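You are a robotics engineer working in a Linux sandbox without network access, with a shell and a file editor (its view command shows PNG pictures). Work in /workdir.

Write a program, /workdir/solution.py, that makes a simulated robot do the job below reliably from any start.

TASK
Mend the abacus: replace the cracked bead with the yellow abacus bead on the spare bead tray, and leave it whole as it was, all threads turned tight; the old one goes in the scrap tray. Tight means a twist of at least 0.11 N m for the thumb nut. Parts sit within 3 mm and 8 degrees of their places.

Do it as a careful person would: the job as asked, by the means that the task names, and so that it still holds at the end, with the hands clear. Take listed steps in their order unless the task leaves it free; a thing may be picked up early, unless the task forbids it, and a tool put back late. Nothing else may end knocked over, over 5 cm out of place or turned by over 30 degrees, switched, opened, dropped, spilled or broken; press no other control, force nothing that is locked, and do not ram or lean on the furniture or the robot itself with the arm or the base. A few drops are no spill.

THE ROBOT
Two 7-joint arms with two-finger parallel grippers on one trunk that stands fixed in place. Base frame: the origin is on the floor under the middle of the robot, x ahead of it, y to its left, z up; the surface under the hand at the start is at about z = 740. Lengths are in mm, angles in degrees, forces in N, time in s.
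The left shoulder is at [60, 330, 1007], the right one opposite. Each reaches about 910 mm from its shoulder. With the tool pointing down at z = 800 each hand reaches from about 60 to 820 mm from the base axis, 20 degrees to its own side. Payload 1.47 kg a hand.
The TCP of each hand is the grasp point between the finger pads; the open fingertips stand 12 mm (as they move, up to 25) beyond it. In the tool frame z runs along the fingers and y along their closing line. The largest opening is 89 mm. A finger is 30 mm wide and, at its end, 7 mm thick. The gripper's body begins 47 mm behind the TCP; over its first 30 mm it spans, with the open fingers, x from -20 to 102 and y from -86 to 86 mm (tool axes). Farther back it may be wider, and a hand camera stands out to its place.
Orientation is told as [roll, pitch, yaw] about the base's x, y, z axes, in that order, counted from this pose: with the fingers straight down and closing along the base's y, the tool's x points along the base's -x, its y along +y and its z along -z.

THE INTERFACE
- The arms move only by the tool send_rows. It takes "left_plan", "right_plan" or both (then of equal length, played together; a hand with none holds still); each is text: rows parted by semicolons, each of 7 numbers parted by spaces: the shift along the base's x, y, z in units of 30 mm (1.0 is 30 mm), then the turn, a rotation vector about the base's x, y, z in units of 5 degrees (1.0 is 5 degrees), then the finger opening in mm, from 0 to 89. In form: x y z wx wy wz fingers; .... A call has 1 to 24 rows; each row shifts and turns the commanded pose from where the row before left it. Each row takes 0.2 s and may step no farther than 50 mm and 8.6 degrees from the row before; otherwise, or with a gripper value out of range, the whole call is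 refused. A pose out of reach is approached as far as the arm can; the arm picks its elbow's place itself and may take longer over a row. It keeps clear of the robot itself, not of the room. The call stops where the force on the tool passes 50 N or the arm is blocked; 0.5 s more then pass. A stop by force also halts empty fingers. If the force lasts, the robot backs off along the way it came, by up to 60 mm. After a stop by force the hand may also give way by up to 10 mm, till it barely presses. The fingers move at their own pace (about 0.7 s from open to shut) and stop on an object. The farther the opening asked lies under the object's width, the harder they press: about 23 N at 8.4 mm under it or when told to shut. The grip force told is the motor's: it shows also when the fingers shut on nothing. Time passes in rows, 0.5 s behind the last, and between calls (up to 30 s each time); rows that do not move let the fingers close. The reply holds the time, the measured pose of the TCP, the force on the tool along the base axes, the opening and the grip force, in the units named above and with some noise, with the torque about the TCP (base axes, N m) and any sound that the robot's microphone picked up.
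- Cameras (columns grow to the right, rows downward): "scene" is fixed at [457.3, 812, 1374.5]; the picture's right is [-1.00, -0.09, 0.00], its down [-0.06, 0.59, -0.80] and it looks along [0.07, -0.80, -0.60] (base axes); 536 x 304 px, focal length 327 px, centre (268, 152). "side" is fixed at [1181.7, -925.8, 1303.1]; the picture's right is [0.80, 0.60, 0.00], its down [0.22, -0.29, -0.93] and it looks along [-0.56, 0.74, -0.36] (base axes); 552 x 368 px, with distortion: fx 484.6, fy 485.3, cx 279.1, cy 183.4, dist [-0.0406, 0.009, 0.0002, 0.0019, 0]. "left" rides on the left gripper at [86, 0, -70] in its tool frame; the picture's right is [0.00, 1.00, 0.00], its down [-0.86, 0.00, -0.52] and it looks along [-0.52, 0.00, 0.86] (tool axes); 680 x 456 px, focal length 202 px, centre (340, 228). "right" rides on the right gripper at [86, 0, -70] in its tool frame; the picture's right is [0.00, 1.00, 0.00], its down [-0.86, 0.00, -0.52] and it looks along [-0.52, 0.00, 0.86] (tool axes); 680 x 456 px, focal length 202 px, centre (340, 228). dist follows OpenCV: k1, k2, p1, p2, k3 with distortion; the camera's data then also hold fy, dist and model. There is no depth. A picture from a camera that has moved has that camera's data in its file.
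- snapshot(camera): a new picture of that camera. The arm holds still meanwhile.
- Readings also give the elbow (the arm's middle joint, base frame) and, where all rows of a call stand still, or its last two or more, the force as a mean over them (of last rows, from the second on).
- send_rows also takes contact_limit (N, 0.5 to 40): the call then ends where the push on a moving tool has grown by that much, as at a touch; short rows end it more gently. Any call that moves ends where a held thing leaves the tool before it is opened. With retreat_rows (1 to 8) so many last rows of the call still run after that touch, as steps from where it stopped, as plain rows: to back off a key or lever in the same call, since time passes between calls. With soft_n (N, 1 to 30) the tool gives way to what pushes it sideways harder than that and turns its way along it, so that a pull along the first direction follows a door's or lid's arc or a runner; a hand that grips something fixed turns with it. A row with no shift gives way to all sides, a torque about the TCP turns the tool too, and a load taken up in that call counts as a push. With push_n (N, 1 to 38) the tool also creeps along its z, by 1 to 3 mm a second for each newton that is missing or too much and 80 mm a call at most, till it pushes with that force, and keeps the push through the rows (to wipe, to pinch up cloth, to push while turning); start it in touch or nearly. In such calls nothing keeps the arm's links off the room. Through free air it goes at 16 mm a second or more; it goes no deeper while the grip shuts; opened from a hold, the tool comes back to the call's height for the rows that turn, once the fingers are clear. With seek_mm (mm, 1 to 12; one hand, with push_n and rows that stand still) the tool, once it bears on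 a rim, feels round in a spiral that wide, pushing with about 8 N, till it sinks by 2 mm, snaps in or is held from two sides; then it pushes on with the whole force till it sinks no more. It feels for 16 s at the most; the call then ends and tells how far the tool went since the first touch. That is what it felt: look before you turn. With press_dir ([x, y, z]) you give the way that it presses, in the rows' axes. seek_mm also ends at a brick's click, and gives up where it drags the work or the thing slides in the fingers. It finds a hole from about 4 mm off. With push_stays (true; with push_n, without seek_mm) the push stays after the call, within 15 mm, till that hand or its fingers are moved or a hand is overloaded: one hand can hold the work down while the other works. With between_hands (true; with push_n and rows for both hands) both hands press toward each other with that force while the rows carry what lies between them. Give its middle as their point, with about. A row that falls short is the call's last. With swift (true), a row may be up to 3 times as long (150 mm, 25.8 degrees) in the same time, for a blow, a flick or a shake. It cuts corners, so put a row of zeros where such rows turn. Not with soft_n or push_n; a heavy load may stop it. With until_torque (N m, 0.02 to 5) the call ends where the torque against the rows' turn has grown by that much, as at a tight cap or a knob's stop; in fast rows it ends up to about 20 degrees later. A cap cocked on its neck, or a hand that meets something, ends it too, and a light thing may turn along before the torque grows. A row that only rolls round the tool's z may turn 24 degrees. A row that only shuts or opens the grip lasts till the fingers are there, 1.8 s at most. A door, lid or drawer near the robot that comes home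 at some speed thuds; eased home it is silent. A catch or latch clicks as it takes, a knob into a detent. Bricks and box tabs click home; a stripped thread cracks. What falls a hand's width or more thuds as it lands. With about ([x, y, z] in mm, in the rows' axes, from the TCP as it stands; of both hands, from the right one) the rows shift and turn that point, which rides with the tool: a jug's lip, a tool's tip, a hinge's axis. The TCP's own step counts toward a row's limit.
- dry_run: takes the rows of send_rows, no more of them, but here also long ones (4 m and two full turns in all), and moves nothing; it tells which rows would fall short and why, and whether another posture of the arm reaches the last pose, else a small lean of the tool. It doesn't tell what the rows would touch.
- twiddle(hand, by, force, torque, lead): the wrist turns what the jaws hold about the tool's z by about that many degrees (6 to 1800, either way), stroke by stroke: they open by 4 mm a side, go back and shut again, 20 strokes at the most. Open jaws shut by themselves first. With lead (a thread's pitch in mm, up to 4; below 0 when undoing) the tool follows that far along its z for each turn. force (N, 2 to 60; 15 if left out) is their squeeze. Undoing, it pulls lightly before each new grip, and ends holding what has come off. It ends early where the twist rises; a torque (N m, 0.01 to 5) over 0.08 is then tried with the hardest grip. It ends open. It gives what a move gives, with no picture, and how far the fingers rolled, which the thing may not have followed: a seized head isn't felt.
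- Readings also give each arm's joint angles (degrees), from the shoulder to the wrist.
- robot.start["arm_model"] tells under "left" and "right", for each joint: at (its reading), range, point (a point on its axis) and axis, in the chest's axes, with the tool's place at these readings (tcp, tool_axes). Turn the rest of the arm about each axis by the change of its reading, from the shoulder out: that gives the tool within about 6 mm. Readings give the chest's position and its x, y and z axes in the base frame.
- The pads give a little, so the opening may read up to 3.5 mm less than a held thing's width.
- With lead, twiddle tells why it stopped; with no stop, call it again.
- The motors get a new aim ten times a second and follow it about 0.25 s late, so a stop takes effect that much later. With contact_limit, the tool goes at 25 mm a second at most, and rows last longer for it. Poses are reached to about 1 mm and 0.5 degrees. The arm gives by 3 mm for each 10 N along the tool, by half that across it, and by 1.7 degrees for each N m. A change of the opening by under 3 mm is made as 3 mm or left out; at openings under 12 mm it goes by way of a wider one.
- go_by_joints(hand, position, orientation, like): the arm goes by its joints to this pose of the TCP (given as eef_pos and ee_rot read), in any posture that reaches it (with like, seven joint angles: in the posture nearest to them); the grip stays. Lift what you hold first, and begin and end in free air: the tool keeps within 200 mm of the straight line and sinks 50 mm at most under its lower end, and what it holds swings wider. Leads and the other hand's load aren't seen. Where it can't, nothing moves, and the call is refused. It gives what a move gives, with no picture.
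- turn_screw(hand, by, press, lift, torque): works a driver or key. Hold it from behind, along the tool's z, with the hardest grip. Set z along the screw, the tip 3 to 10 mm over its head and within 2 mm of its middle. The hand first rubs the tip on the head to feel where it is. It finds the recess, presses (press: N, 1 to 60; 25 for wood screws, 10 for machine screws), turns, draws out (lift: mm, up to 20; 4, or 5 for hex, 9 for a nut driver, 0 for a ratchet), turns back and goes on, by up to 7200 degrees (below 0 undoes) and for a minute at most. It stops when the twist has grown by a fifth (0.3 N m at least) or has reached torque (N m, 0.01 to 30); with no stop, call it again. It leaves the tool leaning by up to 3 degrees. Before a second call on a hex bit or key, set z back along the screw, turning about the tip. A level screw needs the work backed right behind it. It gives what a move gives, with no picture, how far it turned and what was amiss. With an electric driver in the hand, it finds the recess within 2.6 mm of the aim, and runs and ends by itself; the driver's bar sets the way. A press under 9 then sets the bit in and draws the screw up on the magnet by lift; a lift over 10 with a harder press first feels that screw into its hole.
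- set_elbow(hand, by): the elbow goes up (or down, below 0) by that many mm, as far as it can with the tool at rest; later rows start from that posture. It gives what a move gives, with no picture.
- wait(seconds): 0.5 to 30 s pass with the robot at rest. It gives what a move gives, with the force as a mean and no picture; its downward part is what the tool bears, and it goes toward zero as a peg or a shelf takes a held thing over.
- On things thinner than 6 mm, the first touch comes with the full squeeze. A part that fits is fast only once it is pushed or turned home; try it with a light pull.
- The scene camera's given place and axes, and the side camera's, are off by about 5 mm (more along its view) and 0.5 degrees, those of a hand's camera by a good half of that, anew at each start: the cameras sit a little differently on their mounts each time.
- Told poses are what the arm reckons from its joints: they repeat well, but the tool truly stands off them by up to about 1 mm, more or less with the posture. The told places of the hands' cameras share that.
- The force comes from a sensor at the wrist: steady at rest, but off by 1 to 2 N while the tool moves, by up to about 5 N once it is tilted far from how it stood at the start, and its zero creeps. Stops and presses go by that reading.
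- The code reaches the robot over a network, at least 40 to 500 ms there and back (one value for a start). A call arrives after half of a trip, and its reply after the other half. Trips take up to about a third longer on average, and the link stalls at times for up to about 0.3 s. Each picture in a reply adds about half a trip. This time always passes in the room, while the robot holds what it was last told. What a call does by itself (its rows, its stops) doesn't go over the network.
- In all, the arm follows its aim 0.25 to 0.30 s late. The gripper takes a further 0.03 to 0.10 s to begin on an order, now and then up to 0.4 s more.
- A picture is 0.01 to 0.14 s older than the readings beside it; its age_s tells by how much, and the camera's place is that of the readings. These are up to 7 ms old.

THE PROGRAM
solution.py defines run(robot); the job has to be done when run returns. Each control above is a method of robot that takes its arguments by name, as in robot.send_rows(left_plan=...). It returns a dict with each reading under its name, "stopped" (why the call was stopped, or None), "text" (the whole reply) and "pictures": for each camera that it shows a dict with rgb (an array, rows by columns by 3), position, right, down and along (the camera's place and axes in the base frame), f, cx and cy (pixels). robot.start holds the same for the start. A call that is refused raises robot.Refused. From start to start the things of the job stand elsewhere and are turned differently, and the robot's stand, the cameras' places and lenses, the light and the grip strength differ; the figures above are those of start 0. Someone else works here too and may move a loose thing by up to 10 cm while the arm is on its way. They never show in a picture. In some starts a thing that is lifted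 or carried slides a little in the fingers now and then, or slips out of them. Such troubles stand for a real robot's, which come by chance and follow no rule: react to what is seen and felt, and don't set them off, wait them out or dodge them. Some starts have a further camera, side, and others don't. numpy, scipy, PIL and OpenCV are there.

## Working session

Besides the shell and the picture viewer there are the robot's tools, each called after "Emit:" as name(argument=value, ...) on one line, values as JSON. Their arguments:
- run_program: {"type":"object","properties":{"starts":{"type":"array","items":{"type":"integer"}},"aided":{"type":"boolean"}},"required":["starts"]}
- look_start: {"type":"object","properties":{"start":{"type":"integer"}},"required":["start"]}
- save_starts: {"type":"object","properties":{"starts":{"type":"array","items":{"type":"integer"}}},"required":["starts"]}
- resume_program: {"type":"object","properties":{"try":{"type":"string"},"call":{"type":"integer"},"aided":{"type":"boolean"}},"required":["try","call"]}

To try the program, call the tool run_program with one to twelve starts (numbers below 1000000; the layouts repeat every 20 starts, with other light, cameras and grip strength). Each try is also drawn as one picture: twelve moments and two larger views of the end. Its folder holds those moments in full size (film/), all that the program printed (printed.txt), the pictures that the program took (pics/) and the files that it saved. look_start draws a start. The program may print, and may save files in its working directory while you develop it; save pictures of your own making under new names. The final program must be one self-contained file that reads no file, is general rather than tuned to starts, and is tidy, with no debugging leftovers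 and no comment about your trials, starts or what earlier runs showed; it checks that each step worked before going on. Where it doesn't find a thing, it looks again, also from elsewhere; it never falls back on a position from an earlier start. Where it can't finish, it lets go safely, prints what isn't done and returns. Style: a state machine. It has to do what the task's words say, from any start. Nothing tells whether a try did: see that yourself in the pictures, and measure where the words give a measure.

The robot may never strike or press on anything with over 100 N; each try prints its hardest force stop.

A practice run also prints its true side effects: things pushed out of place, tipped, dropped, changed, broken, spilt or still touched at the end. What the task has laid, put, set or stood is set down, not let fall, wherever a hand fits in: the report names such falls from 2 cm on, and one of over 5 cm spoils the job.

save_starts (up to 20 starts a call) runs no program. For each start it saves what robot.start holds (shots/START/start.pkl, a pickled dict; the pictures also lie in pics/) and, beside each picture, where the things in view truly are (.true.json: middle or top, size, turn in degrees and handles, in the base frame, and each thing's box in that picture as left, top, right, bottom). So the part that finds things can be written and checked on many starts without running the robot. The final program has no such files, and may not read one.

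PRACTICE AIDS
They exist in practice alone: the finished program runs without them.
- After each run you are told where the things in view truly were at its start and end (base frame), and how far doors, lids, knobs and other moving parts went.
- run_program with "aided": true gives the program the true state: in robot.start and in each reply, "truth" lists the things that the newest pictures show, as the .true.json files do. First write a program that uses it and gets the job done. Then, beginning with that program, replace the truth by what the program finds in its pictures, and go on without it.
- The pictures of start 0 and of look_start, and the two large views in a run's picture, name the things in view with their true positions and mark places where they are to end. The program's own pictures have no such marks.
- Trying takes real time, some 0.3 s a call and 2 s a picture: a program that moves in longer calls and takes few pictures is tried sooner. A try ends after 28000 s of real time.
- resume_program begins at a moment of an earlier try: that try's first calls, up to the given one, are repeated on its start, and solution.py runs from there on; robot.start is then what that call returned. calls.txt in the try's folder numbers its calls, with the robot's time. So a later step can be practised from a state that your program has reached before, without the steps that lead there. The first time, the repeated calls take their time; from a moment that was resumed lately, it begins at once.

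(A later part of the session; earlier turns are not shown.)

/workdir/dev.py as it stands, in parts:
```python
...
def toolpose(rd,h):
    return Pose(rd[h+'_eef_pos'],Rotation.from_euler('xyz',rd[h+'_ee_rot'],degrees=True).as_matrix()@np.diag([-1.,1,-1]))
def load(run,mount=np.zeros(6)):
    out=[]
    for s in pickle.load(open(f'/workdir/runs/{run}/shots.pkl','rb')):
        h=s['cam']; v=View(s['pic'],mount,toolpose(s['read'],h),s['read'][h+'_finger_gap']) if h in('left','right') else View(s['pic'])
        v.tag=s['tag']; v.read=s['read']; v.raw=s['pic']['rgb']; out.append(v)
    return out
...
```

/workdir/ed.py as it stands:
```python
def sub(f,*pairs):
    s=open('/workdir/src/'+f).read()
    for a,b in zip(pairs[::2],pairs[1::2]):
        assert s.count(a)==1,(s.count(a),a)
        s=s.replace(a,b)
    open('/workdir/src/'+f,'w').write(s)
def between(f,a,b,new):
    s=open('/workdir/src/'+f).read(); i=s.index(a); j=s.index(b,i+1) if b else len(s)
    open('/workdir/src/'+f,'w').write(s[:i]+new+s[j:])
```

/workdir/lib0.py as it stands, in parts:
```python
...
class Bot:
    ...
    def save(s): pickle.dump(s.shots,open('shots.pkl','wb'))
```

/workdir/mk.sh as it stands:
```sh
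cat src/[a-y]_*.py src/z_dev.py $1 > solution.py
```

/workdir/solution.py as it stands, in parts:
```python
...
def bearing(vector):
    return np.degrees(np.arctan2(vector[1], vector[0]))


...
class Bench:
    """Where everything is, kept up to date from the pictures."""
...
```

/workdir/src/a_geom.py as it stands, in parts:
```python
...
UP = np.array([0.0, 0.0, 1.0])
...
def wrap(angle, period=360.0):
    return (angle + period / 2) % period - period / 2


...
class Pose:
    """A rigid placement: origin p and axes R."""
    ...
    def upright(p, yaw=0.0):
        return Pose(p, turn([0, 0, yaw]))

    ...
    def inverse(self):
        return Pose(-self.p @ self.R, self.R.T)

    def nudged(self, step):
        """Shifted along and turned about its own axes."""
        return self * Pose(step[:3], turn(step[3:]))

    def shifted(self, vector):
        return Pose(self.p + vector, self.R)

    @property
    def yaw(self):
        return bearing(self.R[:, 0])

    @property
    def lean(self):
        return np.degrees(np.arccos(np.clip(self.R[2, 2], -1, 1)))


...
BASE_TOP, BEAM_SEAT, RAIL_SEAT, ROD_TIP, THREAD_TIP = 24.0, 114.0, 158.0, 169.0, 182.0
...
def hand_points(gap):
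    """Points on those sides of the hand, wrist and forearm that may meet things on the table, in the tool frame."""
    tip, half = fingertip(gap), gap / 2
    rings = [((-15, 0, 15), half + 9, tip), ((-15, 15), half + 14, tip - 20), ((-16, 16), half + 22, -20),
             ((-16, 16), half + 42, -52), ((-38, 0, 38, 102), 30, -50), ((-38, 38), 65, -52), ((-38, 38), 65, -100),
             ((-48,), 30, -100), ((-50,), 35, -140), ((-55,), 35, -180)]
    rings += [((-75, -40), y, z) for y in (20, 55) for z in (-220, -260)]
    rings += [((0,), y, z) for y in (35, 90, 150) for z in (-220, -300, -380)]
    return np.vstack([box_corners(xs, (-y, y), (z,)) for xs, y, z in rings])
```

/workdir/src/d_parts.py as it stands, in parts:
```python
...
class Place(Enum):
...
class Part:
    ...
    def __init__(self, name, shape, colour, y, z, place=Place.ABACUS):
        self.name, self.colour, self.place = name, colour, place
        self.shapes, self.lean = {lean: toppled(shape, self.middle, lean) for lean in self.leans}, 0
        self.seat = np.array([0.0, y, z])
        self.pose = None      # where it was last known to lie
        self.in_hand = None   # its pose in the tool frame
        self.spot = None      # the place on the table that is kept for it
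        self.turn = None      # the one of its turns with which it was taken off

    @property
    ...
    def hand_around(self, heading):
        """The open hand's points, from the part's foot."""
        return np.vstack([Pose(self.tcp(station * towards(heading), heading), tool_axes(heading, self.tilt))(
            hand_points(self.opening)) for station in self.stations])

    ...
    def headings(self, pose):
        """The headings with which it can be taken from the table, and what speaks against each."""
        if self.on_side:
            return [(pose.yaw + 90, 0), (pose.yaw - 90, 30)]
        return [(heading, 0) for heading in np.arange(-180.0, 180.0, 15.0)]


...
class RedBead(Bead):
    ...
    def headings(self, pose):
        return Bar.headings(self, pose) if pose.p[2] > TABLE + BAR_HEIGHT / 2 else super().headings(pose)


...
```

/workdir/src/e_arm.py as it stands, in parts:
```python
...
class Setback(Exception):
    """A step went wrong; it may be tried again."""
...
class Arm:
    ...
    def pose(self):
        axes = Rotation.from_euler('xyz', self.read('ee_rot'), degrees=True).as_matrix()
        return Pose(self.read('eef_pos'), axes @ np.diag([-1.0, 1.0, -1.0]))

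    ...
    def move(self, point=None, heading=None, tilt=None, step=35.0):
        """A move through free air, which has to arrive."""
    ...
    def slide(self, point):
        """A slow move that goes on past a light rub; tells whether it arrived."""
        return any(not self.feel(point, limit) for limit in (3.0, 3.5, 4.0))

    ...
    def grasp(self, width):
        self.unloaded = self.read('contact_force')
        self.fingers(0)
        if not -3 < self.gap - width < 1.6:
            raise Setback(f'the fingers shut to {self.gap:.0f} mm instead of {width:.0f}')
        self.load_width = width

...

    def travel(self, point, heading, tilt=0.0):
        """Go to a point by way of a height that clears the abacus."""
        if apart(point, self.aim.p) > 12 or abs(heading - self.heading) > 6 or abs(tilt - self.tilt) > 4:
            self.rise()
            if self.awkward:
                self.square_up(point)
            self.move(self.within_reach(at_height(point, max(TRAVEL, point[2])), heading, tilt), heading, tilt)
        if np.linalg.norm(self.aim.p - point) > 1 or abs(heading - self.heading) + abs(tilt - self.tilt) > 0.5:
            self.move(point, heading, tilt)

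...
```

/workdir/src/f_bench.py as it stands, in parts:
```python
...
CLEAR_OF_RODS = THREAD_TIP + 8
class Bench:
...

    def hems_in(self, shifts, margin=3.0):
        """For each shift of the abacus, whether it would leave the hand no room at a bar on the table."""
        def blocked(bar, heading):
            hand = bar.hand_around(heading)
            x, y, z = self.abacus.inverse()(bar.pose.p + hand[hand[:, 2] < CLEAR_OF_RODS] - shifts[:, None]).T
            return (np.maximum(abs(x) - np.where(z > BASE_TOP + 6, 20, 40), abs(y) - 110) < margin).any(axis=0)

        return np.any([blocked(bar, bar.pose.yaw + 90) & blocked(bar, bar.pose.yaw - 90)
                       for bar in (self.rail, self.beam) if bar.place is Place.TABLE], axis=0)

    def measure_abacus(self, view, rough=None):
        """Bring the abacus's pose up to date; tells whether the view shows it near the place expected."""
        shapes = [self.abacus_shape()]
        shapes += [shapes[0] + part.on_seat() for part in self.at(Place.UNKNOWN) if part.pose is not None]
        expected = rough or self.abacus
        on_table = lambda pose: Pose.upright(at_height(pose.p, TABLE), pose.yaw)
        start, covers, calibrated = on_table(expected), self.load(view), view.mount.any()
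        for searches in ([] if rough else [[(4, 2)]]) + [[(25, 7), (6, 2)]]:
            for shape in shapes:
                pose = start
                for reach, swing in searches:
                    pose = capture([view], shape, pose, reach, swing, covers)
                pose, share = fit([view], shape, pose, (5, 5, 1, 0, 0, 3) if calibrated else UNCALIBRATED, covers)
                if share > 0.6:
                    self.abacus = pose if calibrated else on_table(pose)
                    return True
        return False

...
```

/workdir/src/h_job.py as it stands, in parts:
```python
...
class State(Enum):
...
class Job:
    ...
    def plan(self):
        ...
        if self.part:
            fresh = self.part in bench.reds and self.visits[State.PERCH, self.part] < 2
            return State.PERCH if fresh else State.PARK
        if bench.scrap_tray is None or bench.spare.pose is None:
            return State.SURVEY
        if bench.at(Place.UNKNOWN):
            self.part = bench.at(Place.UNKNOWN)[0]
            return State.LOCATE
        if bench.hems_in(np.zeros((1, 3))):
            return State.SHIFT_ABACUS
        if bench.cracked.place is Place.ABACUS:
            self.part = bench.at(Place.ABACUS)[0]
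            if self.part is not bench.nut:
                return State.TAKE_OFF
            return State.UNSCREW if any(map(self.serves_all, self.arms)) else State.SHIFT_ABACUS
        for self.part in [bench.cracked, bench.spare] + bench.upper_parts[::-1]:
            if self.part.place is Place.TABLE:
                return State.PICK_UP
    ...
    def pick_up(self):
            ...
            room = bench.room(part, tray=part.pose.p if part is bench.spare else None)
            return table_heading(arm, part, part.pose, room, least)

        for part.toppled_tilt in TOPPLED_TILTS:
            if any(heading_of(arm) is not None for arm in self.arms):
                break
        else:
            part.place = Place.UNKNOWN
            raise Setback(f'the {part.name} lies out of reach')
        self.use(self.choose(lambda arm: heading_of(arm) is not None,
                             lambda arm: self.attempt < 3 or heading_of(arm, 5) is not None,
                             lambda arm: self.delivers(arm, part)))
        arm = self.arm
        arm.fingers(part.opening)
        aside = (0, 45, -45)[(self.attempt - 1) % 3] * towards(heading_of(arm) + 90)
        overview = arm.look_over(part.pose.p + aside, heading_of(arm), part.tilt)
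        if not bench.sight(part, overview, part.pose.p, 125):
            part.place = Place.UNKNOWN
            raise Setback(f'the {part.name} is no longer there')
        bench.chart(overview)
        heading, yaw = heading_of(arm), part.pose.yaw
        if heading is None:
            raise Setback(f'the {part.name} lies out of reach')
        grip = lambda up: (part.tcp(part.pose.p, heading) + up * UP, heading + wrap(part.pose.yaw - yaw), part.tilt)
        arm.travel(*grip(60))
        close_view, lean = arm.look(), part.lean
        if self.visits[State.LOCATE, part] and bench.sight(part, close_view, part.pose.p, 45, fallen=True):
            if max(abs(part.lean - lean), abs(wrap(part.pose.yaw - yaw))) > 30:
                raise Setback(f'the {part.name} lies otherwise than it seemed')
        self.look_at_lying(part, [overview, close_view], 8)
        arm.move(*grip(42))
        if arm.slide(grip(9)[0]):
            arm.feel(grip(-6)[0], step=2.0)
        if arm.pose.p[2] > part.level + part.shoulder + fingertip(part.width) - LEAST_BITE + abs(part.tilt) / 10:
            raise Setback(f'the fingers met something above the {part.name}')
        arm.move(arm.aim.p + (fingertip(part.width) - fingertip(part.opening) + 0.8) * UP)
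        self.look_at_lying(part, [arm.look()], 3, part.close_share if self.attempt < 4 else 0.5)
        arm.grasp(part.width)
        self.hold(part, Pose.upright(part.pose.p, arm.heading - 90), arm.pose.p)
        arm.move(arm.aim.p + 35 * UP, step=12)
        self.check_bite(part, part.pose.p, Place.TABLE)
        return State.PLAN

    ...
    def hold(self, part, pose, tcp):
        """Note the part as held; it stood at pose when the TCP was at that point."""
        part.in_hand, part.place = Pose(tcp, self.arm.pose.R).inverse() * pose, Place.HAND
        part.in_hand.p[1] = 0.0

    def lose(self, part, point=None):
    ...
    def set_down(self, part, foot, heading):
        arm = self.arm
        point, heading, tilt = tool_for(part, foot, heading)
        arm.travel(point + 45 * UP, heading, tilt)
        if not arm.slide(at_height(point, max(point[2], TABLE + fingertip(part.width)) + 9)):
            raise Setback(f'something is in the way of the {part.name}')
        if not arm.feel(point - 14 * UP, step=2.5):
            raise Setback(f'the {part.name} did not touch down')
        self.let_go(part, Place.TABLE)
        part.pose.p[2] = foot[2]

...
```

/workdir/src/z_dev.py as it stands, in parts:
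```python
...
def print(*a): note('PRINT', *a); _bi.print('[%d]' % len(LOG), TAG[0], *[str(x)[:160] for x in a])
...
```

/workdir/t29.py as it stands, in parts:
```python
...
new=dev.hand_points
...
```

Emit:
resume_program(try="036_start323", call=410)

```text
start 323: the program ran to its end; ended at 567 s after 4 calls; force stops 1, the hardest at 50 N; side effects: abacus base is still touched; picture: runs/037_start323/film.png
truly, at the start (base frame, mm): abacus base middle [720.0, 97.0, 830.0], turned -93.0 degrees; blue abacus bead middle [722.0, 147.0, 773.0], turned -93.0 degrees; blue abacus bead middle [722.0, 147.0, 791.0], turned -93.0 degrees; blue abacus bead middle [722.0, 147.0, 809.0], turned -93.0 degrees; blue abacus bead middle [722.0, 147.0, 827.0], turned -93.0 degrees; yellow abacus bead middle [720.0, 97.0, 773.0], turned -93.0 degrees; yellow abacus bead middle [720.0, 97.0, 791.0], turned -93.0 degrees; yellow abacus bead middle [720.0, 97.0, 809.0], turned -93.0 degrees; yellow abacus bead middle [593.0, 382.0, 753.0], turned -66.0 degrees; green abacus bead middle [717.0, 48.0, 773.0], turned -93.0 degrees; green abacus bead middle [717.0, 48.0, 791.0], turned -93.0 degrees; green abacus bead middle [717.0, 48.0, 809.0], turned -93.0 degrees; green abacus bead middle [717.0, 48.0, 827.0], turned -93.0 degrees; abacus beam middle [720.0, 97.0, 860.0], turned -93.0 degrees; red abacus bead middle [722.0, 147.0, 875.0], turned -93.0 degrees; red abacus bead middle [720.0, 97.0, 875.0], turned -93.0 degrees
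truly, at the end (base frame, mm): abacus base middle [684.0, 114.0, 831.0], turned -94.0 degrees; blue abacus bead middle [687.0, 164.0, 773.0], turned -94.0 degrees; blue abacus bead middle [687.0, 164.0, 791.0], turned -94.0 degrees; blue abacus bead middle [688.0, 164.0, 809.0], turned -94.0 degrees; blue abacus bead middle [688.0, 164.0, 827.0], turned -94.0 degrees; yellow abacus bead middle [684.0, 114.0, 773.0], turned -94.0 degrees; yellow abacus bead middle [684.0, 114.0, 791.0], turned -94.0 degrees; yellow abacus bead middle [684.0, 114.0, 809.0], turned -94.0 degrees; yellow abacus bead middle [685.0, 114.0, 827.0], turned -75.0 degrees; green abacus bead middle [681.0, 64.0, 773.0], turned -94.0 degrees; green abacus bead middle [681.0, 64.0, 791.0], turned -93.0 degrees; green abacus bead middle [681.0, 64.0, 809.0], turned -93.0 degrees; green abacus bead middle [681.0, 64.0, 827.0], turned -93.0 degrees; abacus beam middle [684.0, 113.0, 860.0], turned -94.0 degrees; red abacus bead middle [688.0, 164.0, 875.0], turned -94.0 degrees; red abacus bead middle [684.0, 114.0, 875.0], turned -94.0 degrees
{'left_eef_pos': [612.1, 60.5, 863.4], 'left_ee_rot': [-0.5, 0.1, 92.9], 'left_contact_force': [-1.8, 0.8, 1.4], 'left_wrist_torque': [-0.03, -0.22, 0.05], 'left_finger_gap': 46.1, 'left_finger_force': 0.1, 'left_joint angles': [11.2, 34.6, 19.0, 88.3, -12.7, 58.7, -53.4], 'left_elbow': [260.0, 273.1, 1220.1]} stopped in row 5 (left hand): the force on the tool passed its limit at 50 N (the readings are from after the stop); the commanded pose is now the measured one
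```

```bash
cd /workdir && cp /tmp/final_v12.py solution.py; ls runs | tail -2; ls runs/037*/ runs/037*/pics
```

```text
036_start335
037_start323
runs/037_start323/:
calls.txt
film
film.png
pics
printed.txt
probe.pkl
solution.py

runs/037_start323/pics:
457_left.json
457_left.png
458_scene.json
458_scene.png
459_side.json
459_side.png
460_right.json
460_right.png
```

```bash
cd /workdir && python3 - <<'E'
from PIL import Image
ims=[Image.open('runs/037_start323/pics/'+n).convert('RGB') for n in ('457_left.png','458_scene.png','459_side.png')]
S=Image.new('RGB',(1700,1100))
S.paste(ims[0].resize((850,570),Image.LANCZOS),(0,0)); S.paste(ims[1].resize((850,int(850*ims[1].size[1]/ims[1].size[0])),Image.LANCZOS),(850,0)); S.paste(ims[2].resize((790,int(790*ims[2].size[1]/ims[2].size[0])),Image.LANCZOS),(0,570))
S.save('v/bump323.png')
E
```

```text
(no output)
```

View /workdir/v/bump323.png

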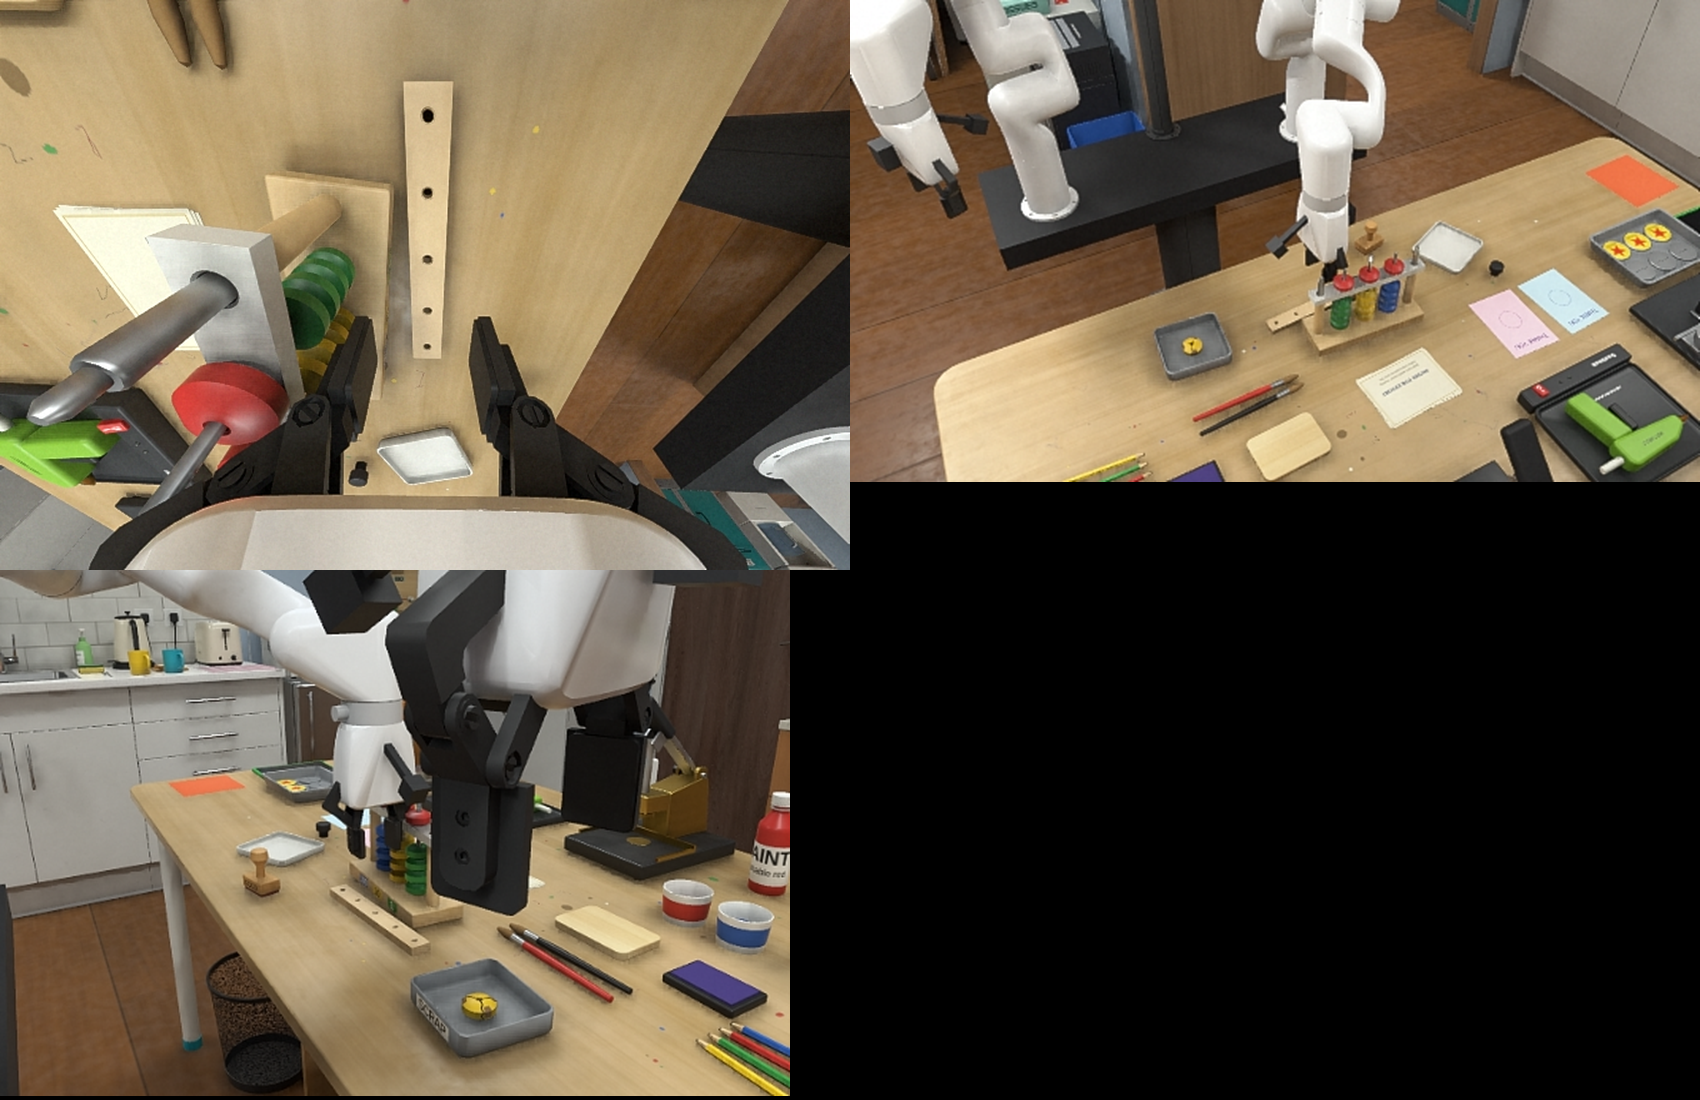

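```bash
cd /workdir && cat > /tmp/e.py <<'E'
from ed import *
sub('a_geom.py',
"""             ((-48,), 30, -100), ((-50,), 35, -140), ((-55,), 35, -180)]
""",
"""             ((70, 102), 0, -50), ((-48,), 30, -100), ((-50,), 0, -140), ((-50,), 35, -140), ((-55,), 35, -180)]
""")
sub('d_parts.py',
"""        self.turn = None      # the one of its turns with which it was taken off
""",
"""        self.turn = None      # the one of its turns that puts it back the way round that it was
        self.approach = None  # the heading that is chosen for taking it from the table
""",
"""    @property
    def level(self):
""",
"""    @property
    def approaches(self):
        return [heading for heading, _ in self.headings(self.pose)] if self.approach is None else [self.approach]

    @property
    def level(self):
""")
sub('e_arm.py',
"""    def travel(self, point, heading, tilt=0.0):
        \"\"\"Go to a point by way of a height that clears the abacus.\"\"\"
""",
"""    def travel(self, point, heading, tilt=0.0, gently=False):
        \"\"\"Go to a point by way of a height that clears the abacus; gently, the hand feels its way down from there.\"\"\"
""",
"""        if np.linalg.norm(self.aim.p - point) > 1 or abs(""",
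"""        if gently and not self.slide(point):
            raise Setback(f'the {self.side} hand met something on its way down')
        if np.linalg.norm(self.aim.p - point) > 1 or abs(""")
between('f_bench.py', "    def hems_in(", "    def measure_abacus(",
'''    def in_way(self, part, feet, heading, margin=12.0):
        """For each of these places of a part, whether the hand that grips it there comes that near the abacus."""
        hand = part.hand_around(heading)
        x, y, z = self.abacus.inverse()(feet[..., None, :] + hand[hand[:, 2] < CLEAR_OF_RODS]).T
        return (np.maximum(abs(x) - np.where(z > BASE_TOP + 6, 20, 40), abs(y) - 110) < margin).any(axis=0)

    def hems_in(self, shifts=np.zeros(3), margin=3.0):
        """For each shift of the abacus, whether it would leave the hand no room at a bar on the table."""
        return np.any([np.all([self.in_way(bar, bar.pose.p - shifts, way, margin) for way in bar.approaches], axis=0)
                       for bar in (self.rail, self.beam) if bar.place is Place.TABLE], axis=0)

''')
sub('h_job.py',
"        if bench.hems_in(np.zeros((1, 3))):\n", "        if self.hemmed_in:\n",
"""            raise Setback(f'the {part.name} lies out of reach')
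        grip = lambda up:""",
"""            raise Setback(f'the {part.name} lies out of reach')
        part.approach, gently = heading, bench.in_way(part, part.pose.p, heading)
        if self.hemmed_in:
            return State.PLAN
        grip = lambda up:""",
"        arm.travel(*grip(60))\n", "        arm.travel(*grip(60), gently)\n",
"        arm.move(*grip(42))\n", "        arm.travel(*grip(42), gently)\n",
"""        arm.grasp(part.width)
        self.hold(part, Pose.upright(part.pose.p, arm.heading - 90), arm.pose.p)
""",
"""        arm.grasp(part.width)
        if isinstance(part, Bar) and abs(wrap(arm.heading - 90 - part.pose.yaw)) > 90:
            part.turn = -part.turn
        self.hold(part, Pose.upright(part.pose.p, arm.heading - 90), arm.pose.p)
""",
"""    @property
    def least_clearance(self):
""",
"""    @property
    def hemmed_in(self):
        \"\"\"Whether the abacus has to make way for the hand; that is tried three times.\"\"\"
        return self.bench.hems_in() and self.visits[State.SHIFT_ABACUS, None] < 3

    @property
    def least_clearance(self):
""",
"        part.in_hand.p[1] = 0.0\n", "        part.in_hand.p[1], part.approach = 0.0, None\n",
"        arm.travel(point + 45 * UP, heading, tilt)\n", "        arm.travel(point + 45 * UP, heading, tilt, self.bench.in_way(part, foot, heading))\n")
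E
PYTHONPATH=. python3 /tmp/e.py && cat src/[a-y]_*.py > solution.py && python3 tidy.py && cat dev.py | head -60
```

```text
lines 2036 long [] trailing []
never read []
undefined []
words []
import pickle,glob,json,os,sys,time
import numpy as np, cv2
exec(compile(''.join(open(f).read() for f in sorted(glob.glob('/workdir/src/[a-y]_*.py'))),'all','exec'))
def toolpose(rd,h):
    return Pose(rd[h+'_eef_pos'],Rotation.from_euler('xyz',rd[h+'_ee_rot'],degrees=True).as_matrix()@np.diag([-1.,1,-1]))
def load(run,mount=np.zeros(6)):
    out=[]
    for s in pickle.load(open(f'/workdir/runs/{run}/shots.pkl','rb')):
        h=s['cam']; v=View(s['pic'],mount,toolpose(s['read'],h),s['read'][h+'_finger_gap']) if h in('left','right') else View(s['pic'])
        v.tag=s['tag']; v.read=s['read']; v.raw=s['pic']['rgb']; out.append(v)
    return out
def overlay(v,items,sc=3,pad=25,box=None,hand=False,text=''):
    im=cv2.resize(np.ascontiguousarray(getattr(v,'raw',v.rgb.astype('u1'))),None,fx=sc,fy=sc,interpolation=cv2.INTER_CUBIC); P=[]
    for it in items:
        e=Edges(v,it[0],it[1],2,*it[2:]); ok=e.agreement() if len(e.points) else []
        for p,o in zip(e.pixels,ok):
            cv2.circle(im,tuple(int(round(a)) for a in (p+.5)*sc-.5),1,(0,255,0) if o else (255,0,255),-1)
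        P.append(e.pixels)
    if hand:
        for s in v.hand:
            px=v.project(v.tool(np.vstack([np.linspace(a,b,8) for a in s.corners for b in s.corners]))); px=px[px[:,0]>-900]
            if len(px): cv2.polylines(im,[cv2.convexHull(((px+.5)*sc).astype('i4'))],True,(0,255,255),1)
    if box is None:
        P=np.vstack(P); 
        box=(max(0,P[:,0].min()-pad),max(0,P[:,1].min()-pad),P[:,0].max()+pad,P[:,1].max()+pad) if len(P) else (0,0,680,456)
    l,t,r,b=[int(a*sc) for a in box]; im=im[t:b,l:r].copy()
    cv2.putText(im,getattr(v,'tag','')+' '+text,(3,14),0,0.5,(0,255,255),1); return im
def sheet(ims,width=1900,name='a'):
    rows=[[]]; w=0
    for i in ims:
        i=i[:,:width]
        if w+i.shape[1]>width: rows.append([]); w=0
        rows[-1].append(i); w+=i.shape[1]
    H=[max(i.shape[0] for i in r) for r in rows]; W=np.zeros((sum(H),max(sum(i.shape[1] for i in r) for r in rows),3),'u1'); y=0
    for r,h in zip(rows,H):
        x=0
        for i in r: W[y:y+i.shape[0],x:x+i.shape[1]]=i if i.ndim==3 else i[...,None]; x+=i.shape[1]
        y+=h
    cv2.imwrite(f'/workdir/v/{name}.png',W[...,::-1])
def truth_abacus(rd):
    t=[t for t in rd['truth'] if t['name']=='abacus base'][0]
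    return Pose.upright([*t['centre'][:2],740],t['yaw']+90)
np.set_printoptions(precision=2,suppress=True,linewidth=200)
def start_views(s):
    d=pickle.load(open(f'/workdir/shots/{s}/start.pkl','rb')); out={}
    for c,p in d['pictures'].items():
        v=View(p,np.zeros(6),toolpose(d,c),89) if c in('left','right') else View(p); v.raw=p['rgb']; v.tag=f'{s}{c}'; out[c]=v
    T=[t for f in glob.glob(f'/workdir/shots/{s}/pics/*.true.json') for t in json.load(open(f))['things']]
    return out,T
sh=lambda S,y,z:[s.moved(Pose([0,y,z])) for s in S]
FULL=frame_shape()+bead_shape('yellow',0,78)+sh(bar_shape(4.3,7),0,BEAM_SEAT)+sum([bead_shape('red',y,126) for y in(-50,0,50)],[])+sh(bar_shape(3.6,3.6),0,RAIL_SEAT)+sh(nut_shape(),0,170)
def readlog(run): return pickle.load(open(f'/workdir/runs/{run}/log.pkl','rb'))
def logviews(run,tags=None,mount=None):
    L=readlog(run); F=sorted(glob.glob(f'/workdir/runs/{run}/pics/*.json'),key=lambda f:int(os.path.basename(f).split('_')[0])); M={}
    for f in F:
        j=json.load(open(f)); M[(tuple(np.round(j['position'],1)),j.get('age_s'))]=f[:-4]+'png'
    out=[]
    for n,k in enumerate(L):
        if k['control']!='snapshot' or (tags and not any(t in k['tag'] for t in tags)): continue
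        for c,p in k['pics'].items():
```

```bash
cd /workdir && cat > /tmp/e.py <<'E'
from ed import *
sub('h_job.py',
"        part.approach, gently = heading, bench.in_way(part, part.pose.p, heading)\n", "        part.approach = heading\n",
"        arm.travel(*grip(60), gently)\n", "        arm.travel(*grip(60), gently=bench.in_way(part, part.pose.p, heading))\n",
"        arm.travel(*grip(42), gently)\n", "        arm.travel(*grip(42), gently=bench.in_way(part, part.pose.p, heading))\n",
"heading, tilt, self.bench.in_way(part, foot, heading))", "heading, tilt, gently=self.bench.in_way(part, foot, heading))")
E
PYTHONPATH=. python3 /tmp/e.py && cat src/[a-y]_*.py > solution.py && python3 tidy.py && cat > t45.py <<'E'
from dev import *
s,out=pickle.load(open('runs/037_start323/probe.pkl','rb'))
b=Bench(); b.abacus=Pose.upright([684,114,740],-4); b.scrap_tray=np.array([598,-194,740.])
b.rail.place=Place.TABLE; b.rail.pose=Pose.upright([612,60,740],-177)
print('probe',b.hems_in(),[b.in_way(b.rail,b.rail.pose.p,h) for h in b.rail.approaches], b.hems_in(np.array([[0,0,0],[20,0,0],[40,0,0.]]),14))
b.rail.place=Place.ABACUS; print('none',b.hems_in(),~b.hems_in(np.zeros((4,3))))
for d in sorted(glob.glob('runs/035_*')):
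    L=pickle.load(open(d+'/log.pkl','rb')); res={}
    for k in L:
        if k['bench'] and k['tag'].startswith('pick_up'):
            side=list(k['pics'])[0]; t=toolpose(k['read'],side)
            if t.p[2]>800: continue
            b=Bench(); b.abacus=Pose(*k['bench']['abacus'])
            for p,(pl,pose,ih,seat,spot) in zip(b.parts,k['bench']['parts']):
                p.place=Place[pl]; p.pose=pose and Pose(*pose)
                if p.name==k['tag'].split(':')[1]: part=p
            if part.place is not Place.TABLE: continue
            h=bearing(t.R[:,1])+90
            res[part.name[:6]]=(next((m for m in range(0,60,2) if b.in_way(part,part.pose.p,h,m)),99), 'FLIP' if isinstance(part,Bar) and abs(wrap(h-90-part.pose.yaw))>90 else '')
    print(d[-3:],' '.join(f'{n}:{m}{f}' for n,(m,f) in res.items()))
E
python3 t45.py
```

```text
lines 2036 long [] trailing []
never read []
undefined []
words []
probe True [np.True_, np.True_] [ True  True False]
none False True
260 spare :99 beam:46 third :34 second:99 first :99 top ra:34 thumb :99
261 spare :99 beam:99 third :58 second:99 first :99 top ra:56 thumb :99
262 spare :99 beam:20 third :99 second:99 first :99 top ra:99 thumb :44
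263 spare :99 beam:99 third :50 second:48 first :46 top ra:48 thumb :30
264 spare :99 beam:99 third :46 second:56 first :99 top ra:46 thumb :48
265 spare :99 beam:52 third :99 second:99 first :99 top ra:99 thumb :99
266 spare :54 beam:38 third :99 second:99 first :99 top ra:99 thumb :26
267 spare :99 beam:99 third :56 second:99 first :99 top ra:56 thumb :99
268 spare :99 beam:46 third :32 second:99 first :99 top ra:32 thumb :99
269 spare :99 beam:99 third :48 second:44 first :42 top ra:44 thumb :32
273 spare :99 beam:99 third :99 second:99 first :99 top ra:99 thumb :36
275 spare :38 beam:99 third :99 second:99 first :99 top ra:99 thumb :54
```

```bash
cd /workdir && cp -r src /tmp/src_v13 && sh mk.sh x0.py && python3 -c "import solution"
```

```text
(no output)
```

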